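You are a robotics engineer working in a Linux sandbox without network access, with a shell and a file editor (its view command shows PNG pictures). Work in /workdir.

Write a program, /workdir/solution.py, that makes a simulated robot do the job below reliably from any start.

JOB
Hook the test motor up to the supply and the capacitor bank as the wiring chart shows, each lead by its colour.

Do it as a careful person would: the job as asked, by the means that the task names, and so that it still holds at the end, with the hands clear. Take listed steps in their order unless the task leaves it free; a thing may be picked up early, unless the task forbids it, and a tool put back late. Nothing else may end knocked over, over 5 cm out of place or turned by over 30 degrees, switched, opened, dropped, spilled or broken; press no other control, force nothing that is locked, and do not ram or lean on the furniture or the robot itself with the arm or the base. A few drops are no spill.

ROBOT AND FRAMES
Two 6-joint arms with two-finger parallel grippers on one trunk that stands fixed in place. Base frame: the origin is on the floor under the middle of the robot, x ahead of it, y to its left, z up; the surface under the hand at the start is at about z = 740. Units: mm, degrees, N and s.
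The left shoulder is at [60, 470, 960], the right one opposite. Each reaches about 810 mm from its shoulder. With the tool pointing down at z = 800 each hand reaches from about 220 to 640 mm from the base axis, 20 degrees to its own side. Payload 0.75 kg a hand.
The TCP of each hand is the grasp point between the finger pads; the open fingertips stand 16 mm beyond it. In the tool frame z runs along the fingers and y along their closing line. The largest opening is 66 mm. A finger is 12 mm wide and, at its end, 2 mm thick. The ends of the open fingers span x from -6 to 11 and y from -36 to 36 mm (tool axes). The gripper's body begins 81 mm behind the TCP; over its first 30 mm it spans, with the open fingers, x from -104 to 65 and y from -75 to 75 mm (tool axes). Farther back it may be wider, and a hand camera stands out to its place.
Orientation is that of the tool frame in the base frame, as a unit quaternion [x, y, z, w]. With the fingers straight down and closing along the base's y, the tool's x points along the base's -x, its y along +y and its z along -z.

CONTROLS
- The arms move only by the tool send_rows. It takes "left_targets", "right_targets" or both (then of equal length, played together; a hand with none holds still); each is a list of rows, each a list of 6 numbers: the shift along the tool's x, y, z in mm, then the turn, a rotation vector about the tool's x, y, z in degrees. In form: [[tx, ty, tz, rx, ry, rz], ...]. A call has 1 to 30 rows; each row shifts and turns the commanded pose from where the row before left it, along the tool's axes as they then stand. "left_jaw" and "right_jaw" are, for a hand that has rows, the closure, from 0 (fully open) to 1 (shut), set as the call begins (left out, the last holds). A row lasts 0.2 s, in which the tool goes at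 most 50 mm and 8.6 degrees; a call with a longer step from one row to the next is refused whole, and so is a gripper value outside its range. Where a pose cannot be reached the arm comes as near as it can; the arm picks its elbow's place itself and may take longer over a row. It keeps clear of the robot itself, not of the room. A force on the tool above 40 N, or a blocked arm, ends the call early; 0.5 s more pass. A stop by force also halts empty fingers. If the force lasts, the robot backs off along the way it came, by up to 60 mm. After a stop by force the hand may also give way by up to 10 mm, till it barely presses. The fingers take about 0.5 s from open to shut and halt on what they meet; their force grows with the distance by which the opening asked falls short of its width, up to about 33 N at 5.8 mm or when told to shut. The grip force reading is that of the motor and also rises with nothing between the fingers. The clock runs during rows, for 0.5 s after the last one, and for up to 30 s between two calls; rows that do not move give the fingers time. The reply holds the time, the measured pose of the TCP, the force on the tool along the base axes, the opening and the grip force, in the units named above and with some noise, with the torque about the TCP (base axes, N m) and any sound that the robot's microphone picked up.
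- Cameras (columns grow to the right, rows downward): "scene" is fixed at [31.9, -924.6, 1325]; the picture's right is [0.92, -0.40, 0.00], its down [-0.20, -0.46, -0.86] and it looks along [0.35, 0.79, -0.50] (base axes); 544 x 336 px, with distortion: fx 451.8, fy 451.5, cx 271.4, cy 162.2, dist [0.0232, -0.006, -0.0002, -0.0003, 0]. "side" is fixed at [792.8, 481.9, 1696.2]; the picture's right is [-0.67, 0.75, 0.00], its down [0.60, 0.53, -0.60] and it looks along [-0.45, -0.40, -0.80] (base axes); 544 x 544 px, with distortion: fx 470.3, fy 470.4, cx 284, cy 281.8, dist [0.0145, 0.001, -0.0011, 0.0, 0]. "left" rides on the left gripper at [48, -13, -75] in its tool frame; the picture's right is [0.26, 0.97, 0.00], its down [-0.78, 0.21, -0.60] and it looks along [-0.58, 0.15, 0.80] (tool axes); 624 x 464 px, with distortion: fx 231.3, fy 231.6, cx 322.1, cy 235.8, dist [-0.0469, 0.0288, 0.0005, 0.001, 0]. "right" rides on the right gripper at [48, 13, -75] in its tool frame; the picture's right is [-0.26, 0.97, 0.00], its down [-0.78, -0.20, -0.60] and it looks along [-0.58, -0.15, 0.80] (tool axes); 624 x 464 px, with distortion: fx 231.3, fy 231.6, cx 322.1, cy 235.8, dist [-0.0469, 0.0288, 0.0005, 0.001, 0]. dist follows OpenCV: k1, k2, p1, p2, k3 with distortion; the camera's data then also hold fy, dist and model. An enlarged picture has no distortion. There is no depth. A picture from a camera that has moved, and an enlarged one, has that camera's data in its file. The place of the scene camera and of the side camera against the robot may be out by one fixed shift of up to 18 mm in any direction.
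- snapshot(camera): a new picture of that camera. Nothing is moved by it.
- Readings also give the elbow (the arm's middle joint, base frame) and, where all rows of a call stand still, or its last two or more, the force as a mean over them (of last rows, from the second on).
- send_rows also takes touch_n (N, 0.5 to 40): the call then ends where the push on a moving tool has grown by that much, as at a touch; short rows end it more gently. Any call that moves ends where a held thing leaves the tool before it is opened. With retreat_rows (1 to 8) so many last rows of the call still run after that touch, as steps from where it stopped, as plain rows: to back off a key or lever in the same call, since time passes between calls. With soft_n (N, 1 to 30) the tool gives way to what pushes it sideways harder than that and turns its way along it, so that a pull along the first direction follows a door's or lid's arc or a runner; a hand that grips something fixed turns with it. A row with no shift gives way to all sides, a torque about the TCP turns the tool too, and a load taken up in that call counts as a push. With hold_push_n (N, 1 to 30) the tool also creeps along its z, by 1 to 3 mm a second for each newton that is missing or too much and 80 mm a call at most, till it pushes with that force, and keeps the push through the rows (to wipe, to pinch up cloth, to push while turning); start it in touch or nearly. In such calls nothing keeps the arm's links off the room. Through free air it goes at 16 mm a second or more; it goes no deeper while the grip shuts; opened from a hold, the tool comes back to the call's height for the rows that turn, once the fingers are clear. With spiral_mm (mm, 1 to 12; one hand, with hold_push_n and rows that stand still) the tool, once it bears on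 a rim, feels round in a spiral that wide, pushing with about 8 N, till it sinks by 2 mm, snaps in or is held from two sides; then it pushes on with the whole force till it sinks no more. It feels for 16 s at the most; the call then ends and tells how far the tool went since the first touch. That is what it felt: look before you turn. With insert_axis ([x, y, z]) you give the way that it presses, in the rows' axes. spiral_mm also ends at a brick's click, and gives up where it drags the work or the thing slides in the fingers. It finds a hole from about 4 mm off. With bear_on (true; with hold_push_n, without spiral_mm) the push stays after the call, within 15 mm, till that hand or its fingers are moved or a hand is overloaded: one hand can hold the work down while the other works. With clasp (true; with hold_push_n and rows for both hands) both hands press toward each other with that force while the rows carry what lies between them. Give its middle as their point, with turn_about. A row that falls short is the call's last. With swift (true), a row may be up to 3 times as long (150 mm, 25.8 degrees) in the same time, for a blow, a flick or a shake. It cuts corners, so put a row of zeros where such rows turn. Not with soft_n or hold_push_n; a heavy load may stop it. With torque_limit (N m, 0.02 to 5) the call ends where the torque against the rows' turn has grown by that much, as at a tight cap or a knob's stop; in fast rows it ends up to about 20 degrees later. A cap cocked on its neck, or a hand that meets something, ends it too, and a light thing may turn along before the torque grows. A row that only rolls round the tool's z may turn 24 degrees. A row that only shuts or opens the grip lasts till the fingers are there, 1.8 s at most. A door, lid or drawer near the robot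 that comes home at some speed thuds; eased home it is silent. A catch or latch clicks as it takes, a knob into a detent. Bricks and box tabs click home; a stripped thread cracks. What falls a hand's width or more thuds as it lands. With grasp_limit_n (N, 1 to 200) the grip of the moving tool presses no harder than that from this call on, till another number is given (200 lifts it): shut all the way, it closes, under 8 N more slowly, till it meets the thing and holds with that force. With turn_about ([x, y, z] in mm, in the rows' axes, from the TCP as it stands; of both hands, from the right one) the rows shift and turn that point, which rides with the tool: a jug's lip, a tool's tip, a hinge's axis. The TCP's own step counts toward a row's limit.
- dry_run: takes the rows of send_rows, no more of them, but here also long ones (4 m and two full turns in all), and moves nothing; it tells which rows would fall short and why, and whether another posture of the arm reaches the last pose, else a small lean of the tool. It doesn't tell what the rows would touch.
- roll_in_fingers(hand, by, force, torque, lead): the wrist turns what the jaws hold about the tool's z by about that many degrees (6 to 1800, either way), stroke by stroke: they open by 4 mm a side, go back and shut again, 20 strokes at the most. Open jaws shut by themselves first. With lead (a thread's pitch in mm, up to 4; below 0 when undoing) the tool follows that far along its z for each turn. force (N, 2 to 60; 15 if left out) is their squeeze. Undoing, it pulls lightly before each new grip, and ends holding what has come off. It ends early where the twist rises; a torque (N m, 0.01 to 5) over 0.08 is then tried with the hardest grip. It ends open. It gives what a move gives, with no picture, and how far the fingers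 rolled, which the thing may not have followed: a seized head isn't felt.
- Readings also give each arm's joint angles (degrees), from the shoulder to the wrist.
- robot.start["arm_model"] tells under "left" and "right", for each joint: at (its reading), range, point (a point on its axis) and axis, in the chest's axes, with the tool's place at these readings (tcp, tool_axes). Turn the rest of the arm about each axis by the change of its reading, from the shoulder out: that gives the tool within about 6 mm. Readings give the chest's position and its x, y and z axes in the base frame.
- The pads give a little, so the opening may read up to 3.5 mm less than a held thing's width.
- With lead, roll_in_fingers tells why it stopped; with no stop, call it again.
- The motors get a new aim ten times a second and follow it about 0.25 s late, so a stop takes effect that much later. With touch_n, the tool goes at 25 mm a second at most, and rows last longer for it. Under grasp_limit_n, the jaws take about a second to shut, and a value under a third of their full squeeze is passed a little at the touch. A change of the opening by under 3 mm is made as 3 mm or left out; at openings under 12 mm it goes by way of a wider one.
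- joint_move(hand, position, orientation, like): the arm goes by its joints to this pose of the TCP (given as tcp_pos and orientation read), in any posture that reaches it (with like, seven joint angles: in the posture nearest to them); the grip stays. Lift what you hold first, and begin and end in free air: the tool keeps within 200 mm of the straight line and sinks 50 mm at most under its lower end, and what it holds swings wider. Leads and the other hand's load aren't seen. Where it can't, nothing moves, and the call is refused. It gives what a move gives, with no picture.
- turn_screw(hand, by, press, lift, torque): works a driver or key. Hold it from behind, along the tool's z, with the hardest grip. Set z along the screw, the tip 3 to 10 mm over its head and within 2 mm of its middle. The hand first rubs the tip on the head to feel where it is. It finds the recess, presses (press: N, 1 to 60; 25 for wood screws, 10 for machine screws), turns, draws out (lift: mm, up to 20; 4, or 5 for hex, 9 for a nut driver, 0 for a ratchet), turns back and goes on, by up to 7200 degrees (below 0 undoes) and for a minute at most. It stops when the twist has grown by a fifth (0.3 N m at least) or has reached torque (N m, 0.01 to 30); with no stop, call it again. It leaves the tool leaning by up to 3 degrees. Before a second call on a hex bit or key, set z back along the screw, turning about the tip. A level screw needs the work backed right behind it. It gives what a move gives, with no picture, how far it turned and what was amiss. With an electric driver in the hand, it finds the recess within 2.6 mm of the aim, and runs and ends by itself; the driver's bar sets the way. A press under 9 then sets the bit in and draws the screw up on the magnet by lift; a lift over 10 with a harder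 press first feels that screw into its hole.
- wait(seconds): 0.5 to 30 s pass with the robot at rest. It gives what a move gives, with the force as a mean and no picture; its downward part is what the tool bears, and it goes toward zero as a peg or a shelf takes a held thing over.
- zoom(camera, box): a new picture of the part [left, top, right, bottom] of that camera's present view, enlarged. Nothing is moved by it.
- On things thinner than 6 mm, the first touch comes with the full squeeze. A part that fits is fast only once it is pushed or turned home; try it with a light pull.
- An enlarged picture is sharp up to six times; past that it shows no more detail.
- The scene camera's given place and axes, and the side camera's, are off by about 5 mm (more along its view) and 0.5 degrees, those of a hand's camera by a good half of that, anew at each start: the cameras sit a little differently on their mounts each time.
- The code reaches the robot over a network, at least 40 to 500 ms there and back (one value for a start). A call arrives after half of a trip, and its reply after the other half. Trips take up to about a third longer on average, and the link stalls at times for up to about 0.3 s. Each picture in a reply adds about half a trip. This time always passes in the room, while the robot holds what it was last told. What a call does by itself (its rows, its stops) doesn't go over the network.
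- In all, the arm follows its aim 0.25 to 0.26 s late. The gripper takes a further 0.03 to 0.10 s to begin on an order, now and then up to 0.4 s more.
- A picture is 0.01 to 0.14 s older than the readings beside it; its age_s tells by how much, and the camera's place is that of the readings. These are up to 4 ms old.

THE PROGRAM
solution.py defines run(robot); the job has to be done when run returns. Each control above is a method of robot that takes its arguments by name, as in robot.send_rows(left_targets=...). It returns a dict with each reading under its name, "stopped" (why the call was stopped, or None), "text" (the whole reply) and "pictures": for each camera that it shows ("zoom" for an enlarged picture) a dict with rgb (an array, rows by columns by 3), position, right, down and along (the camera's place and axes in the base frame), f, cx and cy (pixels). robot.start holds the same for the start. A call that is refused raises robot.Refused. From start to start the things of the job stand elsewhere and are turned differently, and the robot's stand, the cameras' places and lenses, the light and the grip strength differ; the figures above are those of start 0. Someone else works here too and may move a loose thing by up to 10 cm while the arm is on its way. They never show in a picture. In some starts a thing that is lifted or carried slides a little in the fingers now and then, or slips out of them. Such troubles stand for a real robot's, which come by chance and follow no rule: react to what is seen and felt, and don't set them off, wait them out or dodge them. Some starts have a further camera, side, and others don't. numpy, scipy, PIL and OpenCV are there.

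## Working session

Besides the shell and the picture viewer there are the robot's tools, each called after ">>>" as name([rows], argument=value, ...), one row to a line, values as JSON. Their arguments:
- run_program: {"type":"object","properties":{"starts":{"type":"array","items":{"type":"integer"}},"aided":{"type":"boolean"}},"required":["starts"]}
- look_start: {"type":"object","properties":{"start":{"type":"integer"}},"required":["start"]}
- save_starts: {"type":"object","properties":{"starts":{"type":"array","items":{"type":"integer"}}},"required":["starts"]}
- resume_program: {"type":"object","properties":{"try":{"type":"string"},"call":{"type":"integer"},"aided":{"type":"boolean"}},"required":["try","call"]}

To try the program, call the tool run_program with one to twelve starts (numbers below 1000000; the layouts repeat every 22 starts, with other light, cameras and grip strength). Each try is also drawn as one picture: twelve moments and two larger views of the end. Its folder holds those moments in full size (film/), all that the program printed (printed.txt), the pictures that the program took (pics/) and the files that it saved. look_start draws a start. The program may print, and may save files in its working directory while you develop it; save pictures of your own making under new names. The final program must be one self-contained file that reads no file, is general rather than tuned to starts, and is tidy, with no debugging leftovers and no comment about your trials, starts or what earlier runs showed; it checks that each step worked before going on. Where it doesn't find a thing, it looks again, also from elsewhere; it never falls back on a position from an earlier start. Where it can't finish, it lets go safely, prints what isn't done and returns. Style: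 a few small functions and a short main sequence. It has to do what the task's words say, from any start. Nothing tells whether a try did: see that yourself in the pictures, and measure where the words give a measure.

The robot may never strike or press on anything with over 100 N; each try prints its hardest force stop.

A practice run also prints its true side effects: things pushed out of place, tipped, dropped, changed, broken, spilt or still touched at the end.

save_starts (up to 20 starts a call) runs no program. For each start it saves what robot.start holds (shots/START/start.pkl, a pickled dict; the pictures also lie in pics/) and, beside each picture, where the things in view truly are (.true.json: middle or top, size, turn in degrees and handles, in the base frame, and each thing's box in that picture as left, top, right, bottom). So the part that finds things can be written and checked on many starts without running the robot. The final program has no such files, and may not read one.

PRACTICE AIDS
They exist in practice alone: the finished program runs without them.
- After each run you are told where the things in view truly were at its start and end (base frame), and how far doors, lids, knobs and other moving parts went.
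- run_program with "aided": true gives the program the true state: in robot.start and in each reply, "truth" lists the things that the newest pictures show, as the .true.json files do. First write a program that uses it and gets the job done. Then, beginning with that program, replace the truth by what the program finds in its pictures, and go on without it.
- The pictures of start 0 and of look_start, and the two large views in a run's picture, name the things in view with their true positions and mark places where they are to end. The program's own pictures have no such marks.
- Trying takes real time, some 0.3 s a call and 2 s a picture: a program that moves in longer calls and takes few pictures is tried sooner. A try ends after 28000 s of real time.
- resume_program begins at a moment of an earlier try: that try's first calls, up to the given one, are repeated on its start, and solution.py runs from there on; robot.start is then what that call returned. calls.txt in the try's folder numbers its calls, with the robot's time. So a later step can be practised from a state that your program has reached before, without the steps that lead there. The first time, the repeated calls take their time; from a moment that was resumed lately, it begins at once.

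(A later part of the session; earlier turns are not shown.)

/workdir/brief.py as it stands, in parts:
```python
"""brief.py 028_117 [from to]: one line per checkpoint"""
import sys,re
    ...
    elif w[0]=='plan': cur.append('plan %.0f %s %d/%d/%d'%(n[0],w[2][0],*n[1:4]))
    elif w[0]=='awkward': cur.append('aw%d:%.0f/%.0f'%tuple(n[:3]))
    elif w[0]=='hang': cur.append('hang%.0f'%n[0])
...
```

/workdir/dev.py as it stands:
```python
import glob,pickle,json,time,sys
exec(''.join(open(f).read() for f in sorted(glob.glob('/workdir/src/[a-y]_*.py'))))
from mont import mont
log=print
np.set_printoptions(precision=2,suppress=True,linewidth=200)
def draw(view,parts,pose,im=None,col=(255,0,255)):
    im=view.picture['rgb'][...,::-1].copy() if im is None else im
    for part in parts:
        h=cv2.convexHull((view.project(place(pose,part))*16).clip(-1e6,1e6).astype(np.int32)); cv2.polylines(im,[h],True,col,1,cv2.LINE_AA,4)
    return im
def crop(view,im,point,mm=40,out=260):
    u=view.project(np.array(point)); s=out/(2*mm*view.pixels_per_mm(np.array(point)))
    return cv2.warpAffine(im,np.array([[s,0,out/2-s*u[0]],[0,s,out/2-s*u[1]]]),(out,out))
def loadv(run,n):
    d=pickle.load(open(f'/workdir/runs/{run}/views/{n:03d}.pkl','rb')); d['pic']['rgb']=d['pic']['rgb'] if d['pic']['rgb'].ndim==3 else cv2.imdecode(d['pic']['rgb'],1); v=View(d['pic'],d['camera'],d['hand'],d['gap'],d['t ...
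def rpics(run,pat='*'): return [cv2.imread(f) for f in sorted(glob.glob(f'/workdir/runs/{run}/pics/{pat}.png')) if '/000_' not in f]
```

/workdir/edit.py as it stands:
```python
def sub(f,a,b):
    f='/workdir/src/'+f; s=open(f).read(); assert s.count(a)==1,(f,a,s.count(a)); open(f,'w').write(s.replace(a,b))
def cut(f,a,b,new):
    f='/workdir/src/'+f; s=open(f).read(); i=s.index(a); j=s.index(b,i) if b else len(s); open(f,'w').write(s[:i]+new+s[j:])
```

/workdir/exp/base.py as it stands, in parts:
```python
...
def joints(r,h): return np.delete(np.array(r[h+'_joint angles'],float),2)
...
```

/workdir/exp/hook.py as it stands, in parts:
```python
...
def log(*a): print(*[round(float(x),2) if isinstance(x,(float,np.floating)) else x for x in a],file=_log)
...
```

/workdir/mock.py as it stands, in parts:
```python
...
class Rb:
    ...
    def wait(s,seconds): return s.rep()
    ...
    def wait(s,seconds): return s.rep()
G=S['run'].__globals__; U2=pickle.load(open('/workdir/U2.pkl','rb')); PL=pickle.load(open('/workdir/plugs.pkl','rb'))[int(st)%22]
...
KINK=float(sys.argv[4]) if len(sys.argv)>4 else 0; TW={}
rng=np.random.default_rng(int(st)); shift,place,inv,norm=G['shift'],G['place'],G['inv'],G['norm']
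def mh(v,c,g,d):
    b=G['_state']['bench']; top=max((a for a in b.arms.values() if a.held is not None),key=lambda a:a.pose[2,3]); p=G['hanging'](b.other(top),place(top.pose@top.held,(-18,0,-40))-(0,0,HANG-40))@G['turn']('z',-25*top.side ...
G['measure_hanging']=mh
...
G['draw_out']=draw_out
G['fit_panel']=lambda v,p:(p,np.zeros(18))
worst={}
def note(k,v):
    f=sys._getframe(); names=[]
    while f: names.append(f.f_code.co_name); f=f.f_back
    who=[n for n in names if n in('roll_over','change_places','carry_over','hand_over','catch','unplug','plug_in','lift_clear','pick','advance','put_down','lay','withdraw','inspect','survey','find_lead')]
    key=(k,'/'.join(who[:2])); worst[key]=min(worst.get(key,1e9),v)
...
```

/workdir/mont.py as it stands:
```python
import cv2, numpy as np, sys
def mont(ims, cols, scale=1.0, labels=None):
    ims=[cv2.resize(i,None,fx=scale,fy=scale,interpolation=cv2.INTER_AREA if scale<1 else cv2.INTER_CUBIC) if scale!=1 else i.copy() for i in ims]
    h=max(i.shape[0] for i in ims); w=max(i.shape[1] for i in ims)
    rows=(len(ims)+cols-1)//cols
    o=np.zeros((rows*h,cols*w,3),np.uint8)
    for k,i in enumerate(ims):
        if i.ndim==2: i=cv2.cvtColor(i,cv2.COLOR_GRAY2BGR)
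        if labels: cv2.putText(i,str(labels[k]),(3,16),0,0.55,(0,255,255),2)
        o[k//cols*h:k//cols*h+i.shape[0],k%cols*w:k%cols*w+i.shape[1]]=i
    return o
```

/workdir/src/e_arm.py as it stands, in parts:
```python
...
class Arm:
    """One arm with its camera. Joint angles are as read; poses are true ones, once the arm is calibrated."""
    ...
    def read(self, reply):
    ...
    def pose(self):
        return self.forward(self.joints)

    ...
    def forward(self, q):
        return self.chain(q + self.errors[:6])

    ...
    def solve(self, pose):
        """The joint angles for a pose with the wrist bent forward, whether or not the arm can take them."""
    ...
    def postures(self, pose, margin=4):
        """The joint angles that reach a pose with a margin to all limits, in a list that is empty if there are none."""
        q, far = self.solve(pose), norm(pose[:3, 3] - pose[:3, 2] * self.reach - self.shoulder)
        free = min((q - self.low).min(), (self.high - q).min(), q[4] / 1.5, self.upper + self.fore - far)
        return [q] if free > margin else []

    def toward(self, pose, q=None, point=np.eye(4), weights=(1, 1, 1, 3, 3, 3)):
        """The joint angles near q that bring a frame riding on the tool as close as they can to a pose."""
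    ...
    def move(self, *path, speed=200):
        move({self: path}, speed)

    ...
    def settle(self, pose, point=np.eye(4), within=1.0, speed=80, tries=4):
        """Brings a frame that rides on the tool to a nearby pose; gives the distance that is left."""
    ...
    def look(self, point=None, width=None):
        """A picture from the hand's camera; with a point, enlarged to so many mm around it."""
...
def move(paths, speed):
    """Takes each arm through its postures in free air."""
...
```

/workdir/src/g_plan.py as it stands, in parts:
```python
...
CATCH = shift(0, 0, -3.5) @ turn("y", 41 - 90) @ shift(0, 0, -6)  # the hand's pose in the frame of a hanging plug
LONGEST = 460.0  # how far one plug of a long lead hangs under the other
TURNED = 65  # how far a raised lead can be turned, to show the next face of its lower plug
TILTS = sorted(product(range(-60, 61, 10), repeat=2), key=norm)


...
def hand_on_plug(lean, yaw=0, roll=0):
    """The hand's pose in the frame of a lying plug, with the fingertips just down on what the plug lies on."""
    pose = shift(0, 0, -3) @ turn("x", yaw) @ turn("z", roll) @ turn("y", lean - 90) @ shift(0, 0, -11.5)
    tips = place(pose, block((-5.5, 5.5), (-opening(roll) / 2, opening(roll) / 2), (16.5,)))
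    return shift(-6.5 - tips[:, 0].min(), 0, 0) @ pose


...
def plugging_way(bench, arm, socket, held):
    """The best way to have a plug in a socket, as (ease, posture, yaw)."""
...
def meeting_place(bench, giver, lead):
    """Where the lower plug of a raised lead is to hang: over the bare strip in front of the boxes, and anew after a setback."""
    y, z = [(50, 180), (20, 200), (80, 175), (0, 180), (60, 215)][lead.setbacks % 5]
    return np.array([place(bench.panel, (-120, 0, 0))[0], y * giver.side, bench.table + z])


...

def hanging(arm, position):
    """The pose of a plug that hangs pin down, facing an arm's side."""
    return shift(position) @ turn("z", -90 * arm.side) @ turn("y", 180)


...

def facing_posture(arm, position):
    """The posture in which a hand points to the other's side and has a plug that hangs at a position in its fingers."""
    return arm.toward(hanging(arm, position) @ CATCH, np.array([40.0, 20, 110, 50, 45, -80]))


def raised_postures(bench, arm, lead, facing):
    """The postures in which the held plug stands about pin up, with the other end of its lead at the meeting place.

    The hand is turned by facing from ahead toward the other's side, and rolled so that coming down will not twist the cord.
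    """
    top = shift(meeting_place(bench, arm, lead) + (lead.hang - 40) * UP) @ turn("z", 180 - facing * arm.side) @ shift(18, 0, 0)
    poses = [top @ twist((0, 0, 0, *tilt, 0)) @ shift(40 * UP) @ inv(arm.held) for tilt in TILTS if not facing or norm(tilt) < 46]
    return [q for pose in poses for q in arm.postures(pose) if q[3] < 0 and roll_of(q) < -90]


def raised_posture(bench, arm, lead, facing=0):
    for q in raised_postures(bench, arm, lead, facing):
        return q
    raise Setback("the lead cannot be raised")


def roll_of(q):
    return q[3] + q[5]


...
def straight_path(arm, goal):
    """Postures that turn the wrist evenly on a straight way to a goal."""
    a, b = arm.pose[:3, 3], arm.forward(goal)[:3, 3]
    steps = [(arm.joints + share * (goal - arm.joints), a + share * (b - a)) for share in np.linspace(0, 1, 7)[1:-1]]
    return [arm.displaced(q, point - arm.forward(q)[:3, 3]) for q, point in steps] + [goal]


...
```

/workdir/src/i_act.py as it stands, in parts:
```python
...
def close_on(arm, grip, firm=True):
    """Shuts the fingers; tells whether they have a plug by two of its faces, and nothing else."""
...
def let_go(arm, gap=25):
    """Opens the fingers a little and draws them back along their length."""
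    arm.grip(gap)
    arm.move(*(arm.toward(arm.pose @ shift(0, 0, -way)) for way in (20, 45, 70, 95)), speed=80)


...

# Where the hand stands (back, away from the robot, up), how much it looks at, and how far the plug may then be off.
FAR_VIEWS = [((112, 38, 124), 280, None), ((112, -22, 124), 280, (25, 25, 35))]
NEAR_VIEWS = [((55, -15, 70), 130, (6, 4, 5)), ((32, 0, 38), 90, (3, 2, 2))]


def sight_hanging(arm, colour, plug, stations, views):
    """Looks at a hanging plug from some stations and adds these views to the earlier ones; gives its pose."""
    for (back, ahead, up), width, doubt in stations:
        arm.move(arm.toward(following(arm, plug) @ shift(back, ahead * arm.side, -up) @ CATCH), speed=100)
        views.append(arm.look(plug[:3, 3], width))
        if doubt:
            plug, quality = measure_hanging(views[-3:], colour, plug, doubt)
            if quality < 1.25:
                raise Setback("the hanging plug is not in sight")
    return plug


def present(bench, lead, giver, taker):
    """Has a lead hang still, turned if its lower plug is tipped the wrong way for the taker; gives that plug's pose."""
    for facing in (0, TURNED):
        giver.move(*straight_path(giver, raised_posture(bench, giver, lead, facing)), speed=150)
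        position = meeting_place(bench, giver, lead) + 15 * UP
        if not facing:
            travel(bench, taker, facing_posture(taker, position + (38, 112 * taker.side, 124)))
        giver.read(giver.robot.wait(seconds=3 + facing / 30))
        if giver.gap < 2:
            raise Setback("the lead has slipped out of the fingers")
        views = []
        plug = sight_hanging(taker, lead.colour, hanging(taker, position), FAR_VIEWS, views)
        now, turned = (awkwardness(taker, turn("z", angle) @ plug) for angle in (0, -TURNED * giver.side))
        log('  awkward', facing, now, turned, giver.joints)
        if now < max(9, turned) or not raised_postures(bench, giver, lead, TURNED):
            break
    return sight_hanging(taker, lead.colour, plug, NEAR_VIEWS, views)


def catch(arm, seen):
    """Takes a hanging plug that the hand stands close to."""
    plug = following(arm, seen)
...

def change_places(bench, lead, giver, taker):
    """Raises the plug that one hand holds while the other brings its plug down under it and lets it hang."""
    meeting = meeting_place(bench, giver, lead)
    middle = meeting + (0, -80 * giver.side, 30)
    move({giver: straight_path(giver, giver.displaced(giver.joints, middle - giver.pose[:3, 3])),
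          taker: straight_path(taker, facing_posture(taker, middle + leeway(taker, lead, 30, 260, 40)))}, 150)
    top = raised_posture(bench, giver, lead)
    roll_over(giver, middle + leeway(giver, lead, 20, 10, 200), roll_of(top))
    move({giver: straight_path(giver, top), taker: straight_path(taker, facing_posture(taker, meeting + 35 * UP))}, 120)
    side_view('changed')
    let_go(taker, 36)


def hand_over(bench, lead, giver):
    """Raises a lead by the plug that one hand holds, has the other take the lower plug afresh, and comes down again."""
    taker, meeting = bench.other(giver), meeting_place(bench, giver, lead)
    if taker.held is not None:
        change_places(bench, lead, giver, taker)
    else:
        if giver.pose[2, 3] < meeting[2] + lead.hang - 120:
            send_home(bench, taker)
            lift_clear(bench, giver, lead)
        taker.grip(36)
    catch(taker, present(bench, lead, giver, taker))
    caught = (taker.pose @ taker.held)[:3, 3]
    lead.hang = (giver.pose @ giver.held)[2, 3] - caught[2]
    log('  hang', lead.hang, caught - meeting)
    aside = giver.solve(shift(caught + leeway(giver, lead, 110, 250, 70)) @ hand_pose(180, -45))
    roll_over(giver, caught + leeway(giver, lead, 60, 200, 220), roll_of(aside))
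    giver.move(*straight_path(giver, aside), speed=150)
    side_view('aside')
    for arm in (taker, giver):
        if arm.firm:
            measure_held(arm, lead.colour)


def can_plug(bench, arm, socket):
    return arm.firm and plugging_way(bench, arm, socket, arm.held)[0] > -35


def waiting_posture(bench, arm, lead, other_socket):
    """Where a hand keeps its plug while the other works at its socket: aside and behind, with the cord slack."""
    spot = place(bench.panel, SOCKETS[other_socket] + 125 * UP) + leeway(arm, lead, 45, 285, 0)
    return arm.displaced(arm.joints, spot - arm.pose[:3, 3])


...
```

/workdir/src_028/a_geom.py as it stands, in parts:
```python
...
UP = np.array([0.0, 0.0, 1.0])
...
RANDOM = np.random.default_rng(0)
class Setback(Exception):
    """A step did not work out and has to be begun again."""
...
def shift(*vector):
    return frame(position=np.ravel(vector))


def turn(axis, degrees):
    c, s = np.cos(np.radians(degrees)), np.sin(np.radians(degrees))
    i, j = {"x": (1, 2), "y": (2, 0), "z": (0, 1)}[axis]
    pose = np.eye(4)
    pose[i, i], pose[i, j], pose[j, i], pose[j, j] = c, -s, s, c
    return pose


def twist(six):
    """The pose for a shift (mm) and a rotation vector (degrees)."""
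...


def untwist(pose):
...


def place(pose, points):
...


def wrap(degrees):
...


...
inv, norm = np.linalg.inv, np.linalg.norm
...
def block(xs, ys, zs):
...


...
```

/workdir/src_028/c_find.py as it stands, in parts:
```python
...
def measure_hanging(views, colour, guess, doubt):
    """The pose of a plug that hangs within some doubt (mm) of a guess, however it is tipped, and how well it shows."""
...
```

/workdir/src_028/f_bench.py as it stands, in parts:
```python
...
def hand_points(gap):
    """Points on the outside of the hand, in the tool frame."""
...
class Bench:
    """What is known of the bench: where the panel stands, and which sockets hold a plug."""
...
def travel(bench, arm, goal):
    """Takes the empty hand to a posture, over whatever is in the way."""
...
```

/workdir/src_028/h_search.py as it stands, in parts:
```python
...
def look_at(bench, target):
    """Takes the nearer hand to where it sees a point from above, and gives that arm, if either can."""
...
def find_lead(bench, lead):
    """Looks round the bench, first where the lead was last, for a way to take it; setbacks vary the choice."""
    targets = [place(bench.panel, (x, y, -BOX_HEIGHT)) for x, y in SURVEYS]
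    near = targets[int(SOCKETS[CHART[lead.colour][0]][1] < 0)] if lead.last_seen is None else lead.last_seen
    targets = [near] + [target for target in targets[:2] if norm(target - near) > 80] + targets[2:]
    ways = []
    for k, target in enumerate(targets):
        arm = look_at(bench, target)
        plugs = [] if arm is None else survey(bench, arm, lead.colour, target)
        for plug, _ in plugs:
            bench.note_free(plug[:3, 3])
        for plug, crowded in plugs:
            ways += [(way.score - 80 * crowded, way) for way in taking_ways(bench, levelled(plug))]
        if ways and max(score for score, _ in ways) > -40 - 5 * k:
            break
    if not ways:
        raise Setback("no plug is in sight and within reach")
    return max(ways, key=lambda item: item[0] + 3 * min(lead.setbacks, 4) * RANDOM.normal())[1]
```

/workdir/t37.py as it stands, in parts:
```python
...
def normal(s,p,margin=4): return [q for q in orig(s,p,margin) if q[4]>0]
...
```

```bash
cd /workdir
python3 - <<'E'
from edit import *
import pickle
U=pickle.load(open('U2.pkl','rb')); U[0]=type(U[0])([347,-45]) if isinstance(U[0],(list,tuple)) else __import__('numpy').r_[347,-45,U[0][2:]]; pickle.dump(U,open('U2.pkl','wb'))
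sub('g_plan.py','''TURNED = 65  # how far a raised lead can be turned, to show the next face of its lower plug
''','')
cut('g_plan.py','def hanging(arm','def facing_posture','''def hanging(arm, position, heading=0):
    """The pose of a plug that hangs pin down, facing an arm's side or, at a heading of 90, the robot."""
    return shift(position) @ turn("z", (heading - 90) * arm.side) @ turn("y", 180)


def following(arm, plug, heading=0):
    """A hanging plug's pose, turned only as far as a hand from that heading can turn after it."""
    plain = hanging(arm, plug[:3, 3], heading)
    turns = Rotation.from_matrix((inv(plain) @ plug)[:3, :3]).as_euler("XYZ", degrees=True)
    turns[2] = wrap(4 * turns[2]) / 4
    x, y, z = (turns - turns.clip((-3, -6, -3), (3, 0, 3))).clip((-45, -33, -28), (45, 2, 28))
    return plain @ turn("x", x) @ turn("y", y) @ turn("z", z)


def best_heading(arm, plug):
    """From where to take a hanging plug: from the side, unless a hand cannot follow its tilt from there."""
    side, front = (np.degrees(norm(following(arm, plug, heading)[:3, 2] - plug[:3, 2])) for heading in (0, 90))
    log('  awkward', 0, side, front)
    return 90 if side > max(9, front + 2) else 0


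''')
cut('g_plan.py','def raised_postures','def roll_of','''def raised_posture(arm, lead, position):
    """The posture in which the held plug stands about pin up, with the other end of its lead at a position.

    The hand points ahead, and is rolled so that coming down will not twist the cord.
    """
    top = shift(position + (lead.hang - 40) * UP) @ turn("z", 180) @ shift(18, 0, 0)
    for tilt in TILTS:
        for q in arm.postures(top @ twist((0, 0, 0, *tilt, 0)) @ shift(40 * UP) @ inv(arm.held)):
            if q[3] < 0 and roll_of(q) < -90:
                return q
    raise Setback("the lead cannot be raised")


''')
cut('i_act.py','# Where the hand stands','def change_places','''# Where the hand stands (back, away from the robot, up), how much it looks at, and how far the plug may then be off.
STATIONS = [((112, 38, 124), 280, None), ((112, -22, 124), 280, (25, 25, 35)),
            ((55, -15, 70), 130, (6, 4, 5)), ((32, 0, 38), 90, (3, 2, 2))]


def present(bench, lead, giver, taker, position):
    """Has a lead hang still with its lower plug at a position, and draws near it by stages; gives that plug's pose."""
    travel(bench, taker, facing_posture(taker, position + (38, 112 * taker.side, 139)))
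    giver.move(*straight_path(giver, raised_posture(giver, lead, position)), speed=150)
    giver.read(giver.robot.wait(seconds=6))
    if giver.gap < 2:
        raise Setback("the lead has slipped out of the fingers")
    plug, views = hanging(taker, position + 15 * UP), []
    for (back, ahead, up), width, doubt in STATIONS:
        taker.move(taker.toward(following(taker, plug) @ shift(back, ahead * taker.side, -up) @ CATCH), speed=100)
        views.append(taker.look(plug[:3, 3], width))
        if doubt:
            plug, quality = measure_hanging(views[-3:], lead.colour, plug, doubt)
            if quality < 1.25:
                raise Setback("the hanging plug is not in sight")
    return plug


def catch(arm, seen, heading):
    """Takes a hanging plug that the hand stands close to, going round it to a heading first."""
    plug = following(arm, seen, heading)
    if heading:
        arc = [hanging(arm, plug[:3, 3], angle) @ shift(90, 0, -100) @ CATCH for angle in range(0, heading + 1, 15)]
        arm.move(*map(arm.solve, arc), arm.solve(plug @ shift(45, 0, -45) @ CATCH), speed=100)
    arm.move(arm.toward(plug @ shift(14, 0, -12) @ CATCH), speed=80)
    arm.settle(plug @ CATCH, within=1.2, speed=50, tries=3)
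    log('  catch', heading, untwist(inv(hanging(arm, plug[:3, 3], heading)) @ plug)[3:], untwist(inv(plug) @ seen)[3:], untwist(inv(plug @ CATCH) @ arm.pose), arm.joints)
    if not close_on(arm, CATCH):
        let_go(arm, 36)
        raise Setback("the fingers did not close on the hanging plug")


''')
sub('i_act.py','top = raised_posture(bench, giver, lead)','top = raised_posture(giver, lead, meeting)')
cut('i_act.py','    catch(taker, present(','    aside = giver.solve','''    plug = present(bench, lead, giver, taker, meeting)
    if best_heading(taker, plug):  # to go round the plug, the taker needs it on its own side
        plug = present(bench, lead, giver, taker, np.array([meeting[0], 30 * taker.side, meeting[2]]))
    heading = best_heading(taker, plug)
    catch(taker, plug, heading)
    caught = (taker.pose @ taker.held)[:3, 3]
    lead.hang = (giver.pose @ giver.held)[2, 3] - caught[2]
    log('  hang', lead.hang, caught - meeting)
    if heading:
        taker.move(*straight_path(taker, facing_posture(taker, caught + 30 * UP)), speed=100)
''')
cut('i_act.py','def can_plug','def waiting_posture','''def can_plug(bench, arm, socket):
    """Whether the grip is firm and leaves the hand room at a socket, or about as much as a new grip would."""
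    return arm.firm and plugging_way(bench, arm, socket, arm.held)[0] > min(-35, plugging_way(bench, arm, socket, inv(CATCH))[0] - 8)


''')
E
python3 - <<'E'
s=open('/workdir/mock.py').read()
s=s.replace("@G['turn']('z',-25*top.side*(top.joints[3]<-148))","")
s=s.replace("@G['twist']((0,0,0,*(rng.normal(size=3)*(KINK/4,KINK,KINK/4))))","@G['twist']((0,0,0,*(np.random.default_rng([int(st),len(c),ord(c[0]),ord(c[2]),top.side+1]).normal(size=3)*(KINK/4,KINK,KINK/4))))")
s=s.replace("G['fit_panel']=lambda v,p:(p,np.zeros(18))","G['fit_panel']=lambda v,p:(p,np.ones(18)*(sys._getframe(1).f_code.co_name=='sight_socket' and rng.random()>.25))")
s=s.replace("'catch','unplug'","'catch','present','unplug'")
open('/workdir/mock.py','w').write(s)
E
./mk.sh && time (python3 mock.py 0 455 0 25 & python3 mock.py 14 455 0 25; wait) 2>&1 | cut -c1-500; for k in 0 14; do grep -E "catch|setback|flipped" /tmp/mock$k/log.txt | cut -c1-160; echo; done
```

```text
black twist 73; blue twist -108; red twist -105; white twist 138; green twist 90; mock done 0 461 hands catch/hand_over 32; room withdraw/plug_in -0; slack hand_over/advance -11; slack roll_over/hand_over 20
red twist -54; black twist 65; blue twist -73; white twist 37; green twist -70; mock done 14 419 hands catch/hand_over 31; slack hand_over/advance 2; slack roll_over/hand_over 18
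  catch 0 [ -0.  -29.8   0. ] [-2.4 -6.   1.9] [ 0.  -0.1 -0.  -0.   0.   0. ] [  62.6   24.2  120.   142.7   48.1 -158.8]
  catch 0 [0.  1.1 1.7] [ 0.8 -0.   3. ] [ 0.1  0.1  0.   0.   0.  -0. ] [ 66.5  17.5 105.6  56.   19.4 -69.5]
  catch 0 [ 0.2 -4.6 -4.6] [ 0.  -6.  -2.9] [ 0.1  0.1  0.   0.   0.  -0. ] [ 63.5  18.6 107.4  79.8  24.8 -98.8]
  catch 0 [-0.8  0.2 -1.2] [-3.  -0.1 -3. ] [ 0.1 -0.1  0.  -0.   0.   0. ] [ 66.6  17.2 106.4  59.9  18.6 -74.1]
  catch 90 [43.3  0.2  1.2] [  2.4   2.2 -86.9] [ 0. -0. -0.  0. -0.  0.] [ 88.4  45.7  64.2 -51.8 104.9  71.7]

  catch 0 [-0.  2. -0.] [ 0.7  5.9 -2.2] [ 0.1  0.1  0.   0.   0.  -0. ] [ 47.8  33.7  78.3  48.8  40.8 -72.6]
  catch 0 [ 2.2 -0.2 10.9] [ 2.2 -3.9  2.9] [ 0.1 -0.1  0.  -0.   0.   0. ] [ 44.3  39.8  68.7  52.9  54.3 -81.4]
  catch 0 [-0.   0.   1.7] [-2.2 -4.9  3.1] [ 0.1  0.1  0.   0.  -0.  -0. ] [ 47.2  34.   79.   52.4  38.8 -75.2]
  catch 90 [45.   0.8  3.3] [ 7.3  1.5 93.2] [-0.1 -0.3 -0.  -0.3  0.1  9.2] [  61.1   19.6  112.3 -115.2   26.   174. ]
  catch 0 [  2.9 -29.3  -0.8] [ 2.6 -6.  -3.1] [ 0.   0.1  0.   0.   0.  -0. ] [  43.5   37.2   93.9  112.8   49.7 -137.7]

real	0m19.530s
user	0m36.444s
sys	0m1.120s
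```

```bash
cd /workdir && python3 - <<'E'
from edit import *
sub('i_act.py','''        arc = [hanging(arm, plug[:3, 3], angle) @ shift(90, 0, -100) @ CATCH for angle in range(0, heading + 1, 15)]
''','''        arc = [hanging(arm, plug[:3, 3], angle) @ shift(110, 0, -45) @ CATCH @ turn("y", 18) for angle in range(0, 91, 15)]
''')
sub('i_act.py',"        arm.move(*map(arm.solve, arc), arm.solve(plug @ shift(45, 0, -45) @ CATCH), speed=100)\n","        log('  arc', [tuple(arm.solve(p)[2:5].round().astype(int).tolist()) for p in arc])\n        arm.move(*map(arm.solve, arc), arm.solve(plug @ shift(45, 0, -40) @ CATCH), speed=100)\n")
sub('i_act.py','caught + 30 * UP','caught + 35 * UP')
E
./mk.sh && time (python3 mock.py 0 415 0 25 & python3 mock.py 17 455 0 25; wait;python3 mock.py 7 455 0.2 25 & python3 mock.py 9 455 0.2 25; wait) 2>&1 | cut -c1-500; for k in 0 17 7 9; do grep -E "catch 90|setback|flipped|arc" /tmp/mock$k/log.txt | cut -c1-160 | head -5; echo; done
```

```text
black twist 73; blue twist -107; red twist -104; white twist 137; green twist 88; mock done 0 456 hands carry_over/plug_in 46; hands catch/hand_over 24; hands hand_over/advance 15; hands plug_in/advance 47; hands present/hand_over 43; hands withdraw/plug_in 42; room withdraw/plug_in -0; slack hand_over/advance -10; slack roll_over/hand_over 18
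red twist 48; blue twist 33; black twist 7; white twist 116; green twist 11; mock done 17 450 hands catch/hand_over 21; hands hand_over/advance 29; slack hand_over/advance -13; slack roll_over/hand_over 22
red twist -76; black twist -6; blue twist -13; white twist 86; green twist -68; mock done 7 531 hands catch/hand_over 26; hands hand_over/advance 30; room pick/advance -0; slack hand_over/advance -1; slack roll_over/hand_over 22
red twist 20; blue twist -69; black twist 105; white twist -68; green twist 85; mock done 9 539 hands catch/hand_over 21; hands hand_over/advance 33; room pick/advance -10; slack change_places/hand_over 19; slack hand_over/advance 0; slack roll_over/hand_over 13
  arc [(118, 23, 52), (122, 8, 45), (122, -12, 46), (117, -25, 54), (108, -31, 64), (96, -32, 75), (81, -31, 87)]
  catch 90 [43.3  0.2  1.2] [  2.4   2.2 -86.9] [ 0. -0. -0.  0. -0.  0.] [ 88.4  42.9  61.5 -53.1 108.2  67.2]

  arc [(99, 30, 57), (108, 24, 46), (113, 9, 38), (112, -12, 39), (107, -25, 47), (97, -31, 59), (83, -32, 72)]
  catch 90 [34.3 -2.3  0.3] [  6.9  -2.6 -87.2] [ 6.8  5.2  5.2  0.5  0.3 -0.9] [ 72.5  46.9  61.6 -58.5  87.4  67.8]
  arc [(99, 31, 56), (109, 24, 45), (113, 9, 38), (113, -12, 38), (108, -26, 47), (98, -31, 58), (83, -32, 71)]
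  catch 90 [25.4  0.3  7.8] [  2.    2.9 -86.8] [ 7.3  3.7  5.8  0.6  0.2 -0.9] [ 71.4  47.5  58.6 -54.   88.6  75.9]
  arc [(99, 31, 56), (109, 24, 45), (113, 9, 38), (113, -12, 38), (108, -26, 47), (98, -31, 58), (83, -32, 71)]

  arc [(111, 30, 51), (118, 21, 41), (121, 1, 36), (119, -19, 40), (112, -30, 50), (101, -33, 62), (86, -32, 74)]
  catch 90 [-22.2  -0.   -0. ] [-3.5  1.2 89.5] [ 0.1 -0.   0.   0.   0.   0. ] [ 77.9  36.2  76.1 -53.   81.2  83. ]
  arc [(111, 30, 51), (119, 21, 41), (121, 1, 36), (119, -19, 40), (112, -30, 50), (101, -33, 62), (87, -32, 74)]
  catch 90 [ 7.7  2.4 -5.4] [ -1.    5.  -92.8] [ 0.  0. -0. -0.  0.  0.] [ 76.1  26.6  89.6 -52.4  63.7  91.8]

  arc [(123, 27, 45), (127, 10, 37), (127, -13, 38), (122, -28, 46), (113, -33, 57), (101, -33, 68), (86, -31, 80)]
  catch 90 [ 9.4 -3.7  4.8] [  6.7  -3.1 -87.2] [ 0.1 -0.   0.  -0.   0.  -0. ] [ 88.5  31.5  85.3 -53.1  82.2 106.1]
  arc [(123, 27, 45), (127, 10, 37), (127, -13, 38), (122, -28, 46), (113, -33, 57), (101, -33, 68), (86, -31, 80)]
  catch 90 [12.  0.  0.] [  3.3   1.3 -88.1] [ 0.1 -0.   0.  -0.   0.  -0. ] [ 87.6  29.5  86.5 -50.6  79.2  99.2]

real	0m42.586s
user	1m18.285s
sys	0m2.370s
```

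```bash
cd /workdir && cat > t76.py <<'E'
from dev import *
class R: pass
r=R(); r.start=pickle.load(open('shots/17/start.pkl','rb'))
arms={n:Arm(r,n) for n in('left','right')}; b=Bench(arms); U2=pickle.load(open('U2.pkl','rb'))
giver,taker=arms['left'],arms['right']
def dense(g):
    P=hand_points(g); return np.vstack([P,block((-32,0,32),(-32,0,32),range(-240,-110,15)),block(range(-115,-30,15),(-24,0,24),(-90,-115,-135))])
for L in (0,17):
  b.panel=shift(*U2[L][:2],788)
  for hang in (415,455):
   for lean in (0,30,-30):
    p=meeting_place(b,giver,SimpleNamespace(setbacks=0)); p[1]=-30
    top=shift(p+(hang-40)*UP)@turn('z',180)@shift(18,0,0); o=[]
    for g in (hand_on_plug(35),CATCH,hand_on_plug(0)):
      t,q=next(((t,q) for t in TILTS for q in giver.postures(top@twist((0,0,0,t[0],t[1]+lean,0))@shift(40*UP)@g) if q[3]<0 and roll_of(q)<-90),(None,None))
      G=place(giver.forward(q),dense(12)); plug=hanging(taker,p,90)@turn('x',25)
      poses=[hanging(taker,p,a)@shift(110,0,-45)@CATCH@turn('y',18) for a in range(0,91,15)]+[plug@shift(45,0,-40)@CATCH,plug@CATCH]
      o.append((t,[int(norm(G[:,None]-place(T,dense(36))[None],axis=2).min()) for T in poses[4:]],q.round().astype(int).tolist()[2:]))
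    print(L,hang,lean,o)
E
python3 t76.py; grep -B3 -A3 "catch 90" /tmp/mock17/log.txt | head -8 | cut -c1-170
```

```text
0 415 0 [((0, 0), [14, 8, 1, 41, 72], [56, -125, 90, -95]), ((0, 0), [29, 11, 3, 35, 48], [59, -131, 90, -91]), ((0, 20), [38, 34, 33, 74, 81], [41, -111, 91, -107])]
0 415 30 [((0, 0), [4, 4, 2, 12, 15], [69, -155, 97, -82]), ((0, 0), [4, 3, 2, 18, 18], [68, -161, 97, -80]), ((0, 0), [16, 4, 3, 55, 79], [53, -120, 92, -99])]
0 415 -30 [((0, 10), [40, 40, 40, 76, 93], [35, -106, 89, -111]), ((0, 0), [44, 43, 44, 78, 98], [29, -102, 89, -115]), ((20, 40), [53, 52, 53, 102, 105], [28, -103, 94, -96])]
0 455 0 [((0, 0), [46, 12, 8, 70, 106], [45, -125, 85, -102]), ((0, 0), [41, 19, 17, 63, 85], [50, -131, 84, -98]), ((0, 30), [51, 30, 30, 84, 111], [40, -120, 87, -107])]
0 455 30 [((0, 0), [4, 4, 5, 36, 44], [63, -155, 91, -85]), ((0, 0), [8, 5, 2, 34, 47], [62, -161, 90, -82]), ((0, 0), [51, 30, 30, 84, 111], [40, -120, 87, -107])]
0 455 -30 [((0, 20), [59, 45, 44, 90, 124], [32, -115, 84, -112]), ((-10, 10), [66, 56, 55, 91, 131], [34, -108, 81, -122]), ((0, 60), [51, 30, 30, 84, 111], [40, -120, 87, -107])]
17 415 0 [((0, 0), [14, 8, 1, 41, 72], [48, -124, 74, -88]), ((0, 0), [29, 11, 3, 35, 48], [49, -131, 74, -83]), ((0, 20), [38, 34, 33, 74, 81], [37, -107, 74, -103])]
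17 415 30 [((0, 0), [4, 4, 2, 12, 15], [53, -157, 84, -69]), ((0, 0), [4, 3, 2, 18, 18], [49, -163, 84, -67]), ((0, 0), [16, 4, 3, 55, 79], [48, -119, 75, -91])]
17 415 -30 [((-10, 10), [43, 38, 39, 69, 95], [33, -98, 69, -118]), ((0, 10), [26, 22, 20, 65, 97], [33, -106, 71, -103]), ((0, 50), [38, 34, 33, 74, 81], [37, -107, 74, -103])]
17 455 0 [((0, 0), [46, 12, 8, 70, 106], [34, -121, 68, -97]), ((0, 0), [41, 19, 17, 63, 85], [37, -129, 68, -91]), ((0, 30), [51, 30, 30, 84, 111], [34, -116, 71, -101])]
17 455 30 [((0, 0), [4, 4, 5, 36, 44], [45, -156, 77, -72]), ((0, 0), [8, 5, 2, 34, 47], [40, -162, 76, -69]), ((0, 0), [51, 30, 30, 84, 111], [34, -116, 71, -101])]
17 455 -30 [((-10, 20), [61, 42, 42, 85, 126], [30, -107, 64, -116]), ((0, 20), [51, 24, 22, 83, 116], [25, -115, 66, -104]), ((0, 60), [51, 30, 30, 84, 111], [34, -116, 71, -101])]
  awkward 0 34.49 6.7
  awkward 0 34.49 6.7
  arc [(99, 30, 57), (108, 24, 46), (113, 9, 38), (112, -12, 39), (107, -25, 47), (97, -31, 59), (83, -32, 72)]
  catch 90 [34.3 -2.3  0.3] [  6.9  -2.6 -87.2] [ 6.8  5.2  5.2  0.5  0.3 -0.9] [ 72.5  46.9  61.6 -58.5  87.4  67.8]
  gap 11.9
  hang 464.89 [ -0.9 -80.1  -1.4]
  held 15 [ 0.  0.  0.  0. -0. -0.] 2.0 11.9
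--
```

```bash
cd /workdir && cat > t76.py <<'E'
from dev import *
class R: pass
r=R(); r.start=pickle.load(open('shots/17/start.pkl','rb'))
arms={n:Arm(r,n) for n in('left','right')}; b=Bench(arms); U2=pickle.load(open('U2.pkl','rb'))
giver,taker=arms['left'],arms['right']
def dense(g):
    P=hand_points(g); return np.vstack([P,block((-32,0,32),(-32,0,32),range(-240,-110,15)),block(range(-115,-30,15),(-24,0,24),(-90,-115,-135))])
for L in (0,17):
  b.panel=shift(*U2[L][:2],788)
  for hang in (415,455):
   for lean in (0,-20):
    p=meeting_place(b,giver,SimpleNamespace(setbacks=0)); p[1]=-30
    top=shift(p+(hang-40)*UP)@turn('z',180)@shift(18,0,0); o=[]
    t,q=next(((t,q) for t in TILTS for q in giver.postures(top@twist((0,0,0,t[0],t[1]+lean,0))@shift(40*UP)@CATCH) if q[3]<0 and roll_of(q)<-90),(None,None))
    G=place(giver.forward(q),dense(12))
    for tx in (-30,10,25,45):
      plug=hanging(taker,p,90)@turn('x',tx)
      poses=[hanging(taker,p,a)@shift(95,0,-15)@CATCH@turn('y',12) for a in (0,15,30,45)]+[plug@shift(42,0,-25)@CATCH,plug@shift(14,0,-12)@CATCH]
      Q=[taker.solve(T) for T in poses]; path=[x for a,c in zip(Q,Q[1:]) for x in np.linspace(a,c,8)]; H=[place(taker.forward(x),dense(36)) for x in path]
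      cord=min(norm((h-p)[h[:,2]>p[2]+30][:,:2],axis=1).min() for h in H[:-8])
      o.append((tx,int(min(norm(G[:,None]-h[None],axis=2).min() for h in H)),int(cord),int(min(x[4] for x in path)),int(min(x[2] for x in path))))
    print(L,hang,lean,t,o)
E
python3 t76.py
```

```text
0 415 0 (0, 0) [(-30, 44, 30, 21, 114), (10, 4, 21, 21, 84), (25, 2, 15, 21, 72), (45, 6, 6, 21, 55)]
0 415 -20 (0, 0) [(-30, 58, 30, 21, 114), (10, 49, 21, 21, 84), (25, 56, 15, 21, 72), (45, 55, 6, 21, 55)]
0 455 0 (0, 0) [(-30, 76, 30, 21, 114), (10, 34, 21, 21, 84), (25, 31, 15, 21, 72), (45, 34, 6, 21, 55)]
0 455 -20 (-10, 0) [(-30, 102, 30, 21, 114), (10, 84, 21, 21, 84), (25, 92, 15, 21, 72), (45, 85, 6, 21, 55)]
17 415 0 (0, 0) [(-30, 48, 30, 23, 104), (10, 7, 15, 23, 78), (25, 7, 8, 23, 66), (45, 14, 12, 23, 47)]
17 415 -20 (0, 0) [(-30, 58, 30, 23, 104), (10, 49, 15, 23, 78), (25, 54, 8, 23, 66), (45, 40, 12, 23, 47)]
17 455 0 (0, 0) [(-30, 76, 30, 23, 104), (10, 39, 15, 23, 78), (25, 43, 8, 23, 66), (45, 46, 12, 23, 47)]
17 455 -20 (0, 10) [(-30, 83, 30, 23, 104), (10, 71, 15, 23, 78), (25, 79, 8, 23, 66), (45, 74, 12, 23, 47)]
```

```bash
cd /workdir && python3 - <<'E'
s=open('t76.py').read()
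s=s.replace("poses=[hanging(taker,p,a)@shift(95,0,-15)@CATCH@turn('y',12) for a in (0,15,30,45)]+[plug@shift(42,0,-25)@CATCH,plug@shift(14,0,-12)@CATCH]","side=hanging(taker,p); poses=[plug@twist(k*untwist(inv(plug)@side))@shift(50+50*k,0,-20)@CATCH@turn('y',14*k) for k in np.linspace(1,0,7)]+[plug@shift(14,0,-12)@CATCH]").replace("for lean in (0,-20)","for lean in (-20,)")
open('t76.py','w').write(s)
E
python3 t76.py
```

```text
0 415 -20 (0, 0) [(-30, 86, 50, 5, 114), (10, 48, 43, 23, 85), (25, 47, 36, 25, 73), (45, 46, 33, 28, 57)]
0 455 -20 (-10, 0) [(-30, 130, 50, 5, 114), (10, 85, 43, 23, 85), (25, 83, 36, 25, 73), (45, 82, 33, 28, 57)]
17 415 -20 (0, 0) [(-30, 86, 50, 6, 103), (10, 48, 42, 22, 78), (25, 47, 37, 26, 66), (45, 46, 33, 32, 49)]
17 455 -20 (0, 10) [(-30, 108, 50, 6, 103), (10, 72, 42, 22, 78), (25, 65, 37, 26, 66), (45, 57, 33, 32, 49)]
```

```bash
cd /workdir && python3 - <<'E'
s=open('t76.py').read()
s=s.replace("[plug@twist(k*untwist(inv(plug)@side))@shift(50+50*k,0,-20)@CATCH@turn('y',14*k) for k in np.linspace(1,0,7)]","[hanging(taker,p,90*k)@twist(k**3*untwist(inv(hanging(taker,p,90))@plug))@shift(100-50*k,0,-20)@CATCH@turn('y',14*(1-k**2)) for k in np.linspace(0,1,7)]").replace("(-30,10,25,45)","(-45,-30,10,25,45)")
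open('t76.py','w').write(s)
E
python3 t76.py
```

```text
0 415 -20 (0, 0) [(-45, 62, 44, 23, 122), (-30, 58, 43, 23, 114), (10, 49, 41, 24, 85), (25, 50, 40, 24, 73), (45, 50, 36, 24, 57)]
0 455 -20 (-10, 0) [(-45, 104, 44, 23, 122), (-30, 100, 43, 23, 114), (10, 85, 41, 24, 85), (25, 86, 40, 24, 73), (45, 87, 36, 24, 57)]
17 415 -20 (0, 0) [(-45, 62, 44, 19, 103), (-30, 58, 43, 21, 103), (10, 50, 41, 24, 78), (25, 50, 39, 24, 66), (45, 51, 33, 24, 49)]
17 455 -20 (0, 10) [(-45, 80, 44, 19, 103), (-30, 77, 43, 21, 103), (10, 73, 41, 24, 78), (25, 73, 39, 24, 66), (45, 72, 33, 24, 49)]
```

```bash
cd /workdir && python3 - <<'E'
from edit import *
sub('g_plan.py','TILTS = sorted(product(range(-60, 61, 10), repeat=2), key=norm)\n','')
sub('g_plan.py','def raised_posture(arm, lead, position):','def raised_posture(arm, lead, position, dip=0):')
sub('g_plan.py','    The hand points ahead, and is rolled so that coming down will not twist the cord.\n','    The hand points ahead and up, less steeply by dip, and is rolled so that coming down will not twist the cord.\n')
sub('g_plan.py','    for tilt in TILTS:\n','    for tilt in sorted(product(range(-60, 61, 10), repeat=2), key=lambda tilt: np.hypot(tilt[0], tilt[1] + dip)):\n')
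sub('i_act.py','def present(bench, lead, giver, taker, position):','def present(bench, lead, giver, taker, position, dip=0):')
sub('i_act.py','raised_posture(giver, lead, position)','raised_posture(giver, lead, position, dip)')
sub('i_act.py','''    if best_heading(taker, plug):  # to go round the plug, the taker needs it on its own side
        plug = present(bench, lead, giver, taker, np.array([meeting[0], 30 * taker.side, meeting[2]]))
    heading = best_heading(taker, plug)
''','''    heading = best_heading(taker, plug)
    if heading:  # to go round the plug, the taker needs it on its own side and the giver's wrist higher up
        plug = present(bench, lead, giver, taker, np.array([meeting[0], 30 * taker.side, meeting[2]]), dip=20)
        heading = best_heading(taker, plug)
''')
cut('i_act.py','def catch(arm','    arm.move(arm.toward(plug @ shift(14','''def go_round(arm, plug):
    """Takes the hand from the side of a hanging plug to its front, pointing down enough for the wrist to stay bent."""
    tilt = untwist(inv(hanging(arm, plug[:3, 3], 90)) @ plug)
    arm.move(*(arm.solve(hanging(arm, plug[:3, 3], 90 * k) @ twist(k ** 3 * tilt) @ shift(100 - 50 * k, 0, -20) @ CATCH
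                         @ turn("y", 14 - 14 * k ** 2)) for k in np.linspace(0, 1, 7)), speed=100)


def catch(arm, seen, heading):
    """Takes a hanging plug that the hand stands close to."""
    plug = following(arm, seen, heading)
    if heading:
        go_round(arm, plug)
''')
sub('i_act.py','caught + 35 * UP','caught + 20 * UP')
E
./mk.sh && time (python3 mock.py 0 415 0 25 & python3 mock.py 17 455 0 25; wait;python3 mock.py 7 455 0.2 25 & python3 mock.py 9 455 0.2 25; wait) 2>&1 | cut -c1-500; for k in 0 17 7 9; do grep -E "catch 90|setback|flipped|arc" /tmp/mock$k/log.txt | cut -c1-160 | head -5; echo; done
```

```text
black twist 73; blue twist -107; red twist -104; white twist 137; green twist 90; mock done 0 456 hands carry_over/plug_in 46; hands hand_over/advance 25; hands plug_in/advance 47; hands present/hand_over 43; hands withdraw/plug_in 42; room withdraw/plug_in -0; slack hand_over/advance -12; slack roll_over/hand_over 18
red twist 45; blue twist 31; black twist 6; white twist 116; green twist 9; mock done 17 458 slack hand_over/advance -9; slack roll_over/hand_over 22
red twist -76; black twist -6; blue twist -13; white twist 86; green twist -68; mock done 7 535 room pick/advance -0; slack hand_over/advance -7; slack roll_over/hand_over 22
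red twist 20; blue twist -69; black twist 105; white twist -68; green twist 85; mock done 9 537 hands hand_over/advance 50; room pick/advance -10; slack change_places/hand_over 19; slack hand_over/advance -13; slack roll_over/hand_over 13
  catch 90 [43.3  0.2  1.2] [  2.4   2.2 -86.9] [ 0. -0. -0.  0. -0.  0.] [ 88.4  42.9  61.5 -53.1 108.2  67.2]

  catch 90 [34.3 -2.3  0.3] [  6.9  -2.6 -87.2] [ 2.7 -0.1  1.5  0.2  0.1 -0.5] [ 72.5  46.   62.3 -58.5  87.2  68.1]
  catch 90 [25.4  0.3  7.8] [  2.    2.9 -86.8] [ 2.3 -0.7  1.5  0.3  0.1 -0.4] [ 71.4  46.6  59.3 -54.   88.4  76.2]
  catch 90 [-22.6   2.   -0.4] [ 3.5  8.  91.7] [ 2.8  0.8  1.7 -0.3  0.2  0.4] [ 70.7  40.5  68.6 -52.4  78.8  75.2]
  catch 90 [17.9  0.4 -2.7] [  4.1   0.9 -93. ] [ 3.  -1.1  1.6  0.3  0.2 -0.4] [ 70.5  36.3  75.9 -54.1  71.2  79.5]

  catch 90 [-22.2  -0.   -0. ] [-3.5  1.2 89.5] [ 2.6  1.1  1.7 -0.3  0.1  0.4] [ 77.9  36.5  76.8 -53.1  80.9  83.4]
  catch 90 [ 7.7  2.4 -5.4] [ -1.    5.  -92.8] [ 2.8 -2.   1.5  0.3  0.2 -0.4] [ 76.1  26.9  90.4 -52.6  63.5  92.3]

  catch 90 [ 9.4 -3.7  4.8] [  6.7  -3.1 -87.2] [ 6.8  0.7  5.1  0.7 -0.1 -0.9] [ 88.5  32.8  85.4 -53.1  82.  106.5]
  catch 90 [12.  0.  0.] [  3.3   1.3 -88.1] [ 0.1 -0.   0.  -0.   0.  -0. ] [ 87.6  29.5  86.5 -50.6  79.2  99.2]

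real	0m42.008s
user	1m18.240s
sys	0m2.183s
```

```bash
cd /workdir && python3 - <<'E'
from edit import *
sub('h_search.py','''        arm = look_at(bench, target)
        plugs =''','''        arm = look_at(bench, target + np.r_[RANDOM.normal(size=2), 0] * 8 * min(lead.setbacks, 4))
        plugs =''')
sub('h_search.py','''    if not ways:
''','''    if not ways:
        lead.setbacks += 4  # other leads had better go first
''')
s=open('brief.py').read()
s=s.replace("cur.append('aw%d:%.0f/%.0f'%tuple(n[:3]))","cur.append('aw%.0f/%.0f'%tuple(n[1:3]))\n    elif w[0]=='catch' and n[0]==90: cur.append('ROUND')\n    elif w[0]=='carry' and cur[-1].startswith('rim'): cur.append('drape')")
open('brief.py','w').write(s)
E
./mk.sh && python3 mock.py 3 455 0 10 | cut -c1-300; rm -rf src_029; cp -r src src_029
```

```text
black twist 29; blue twist -108; red twist -98; white twist -87; green twist 127; mock done 3 478 slack change_places/hand_over 28; slack hand_over/advance 2; slack roll_over/hand_over 16
```

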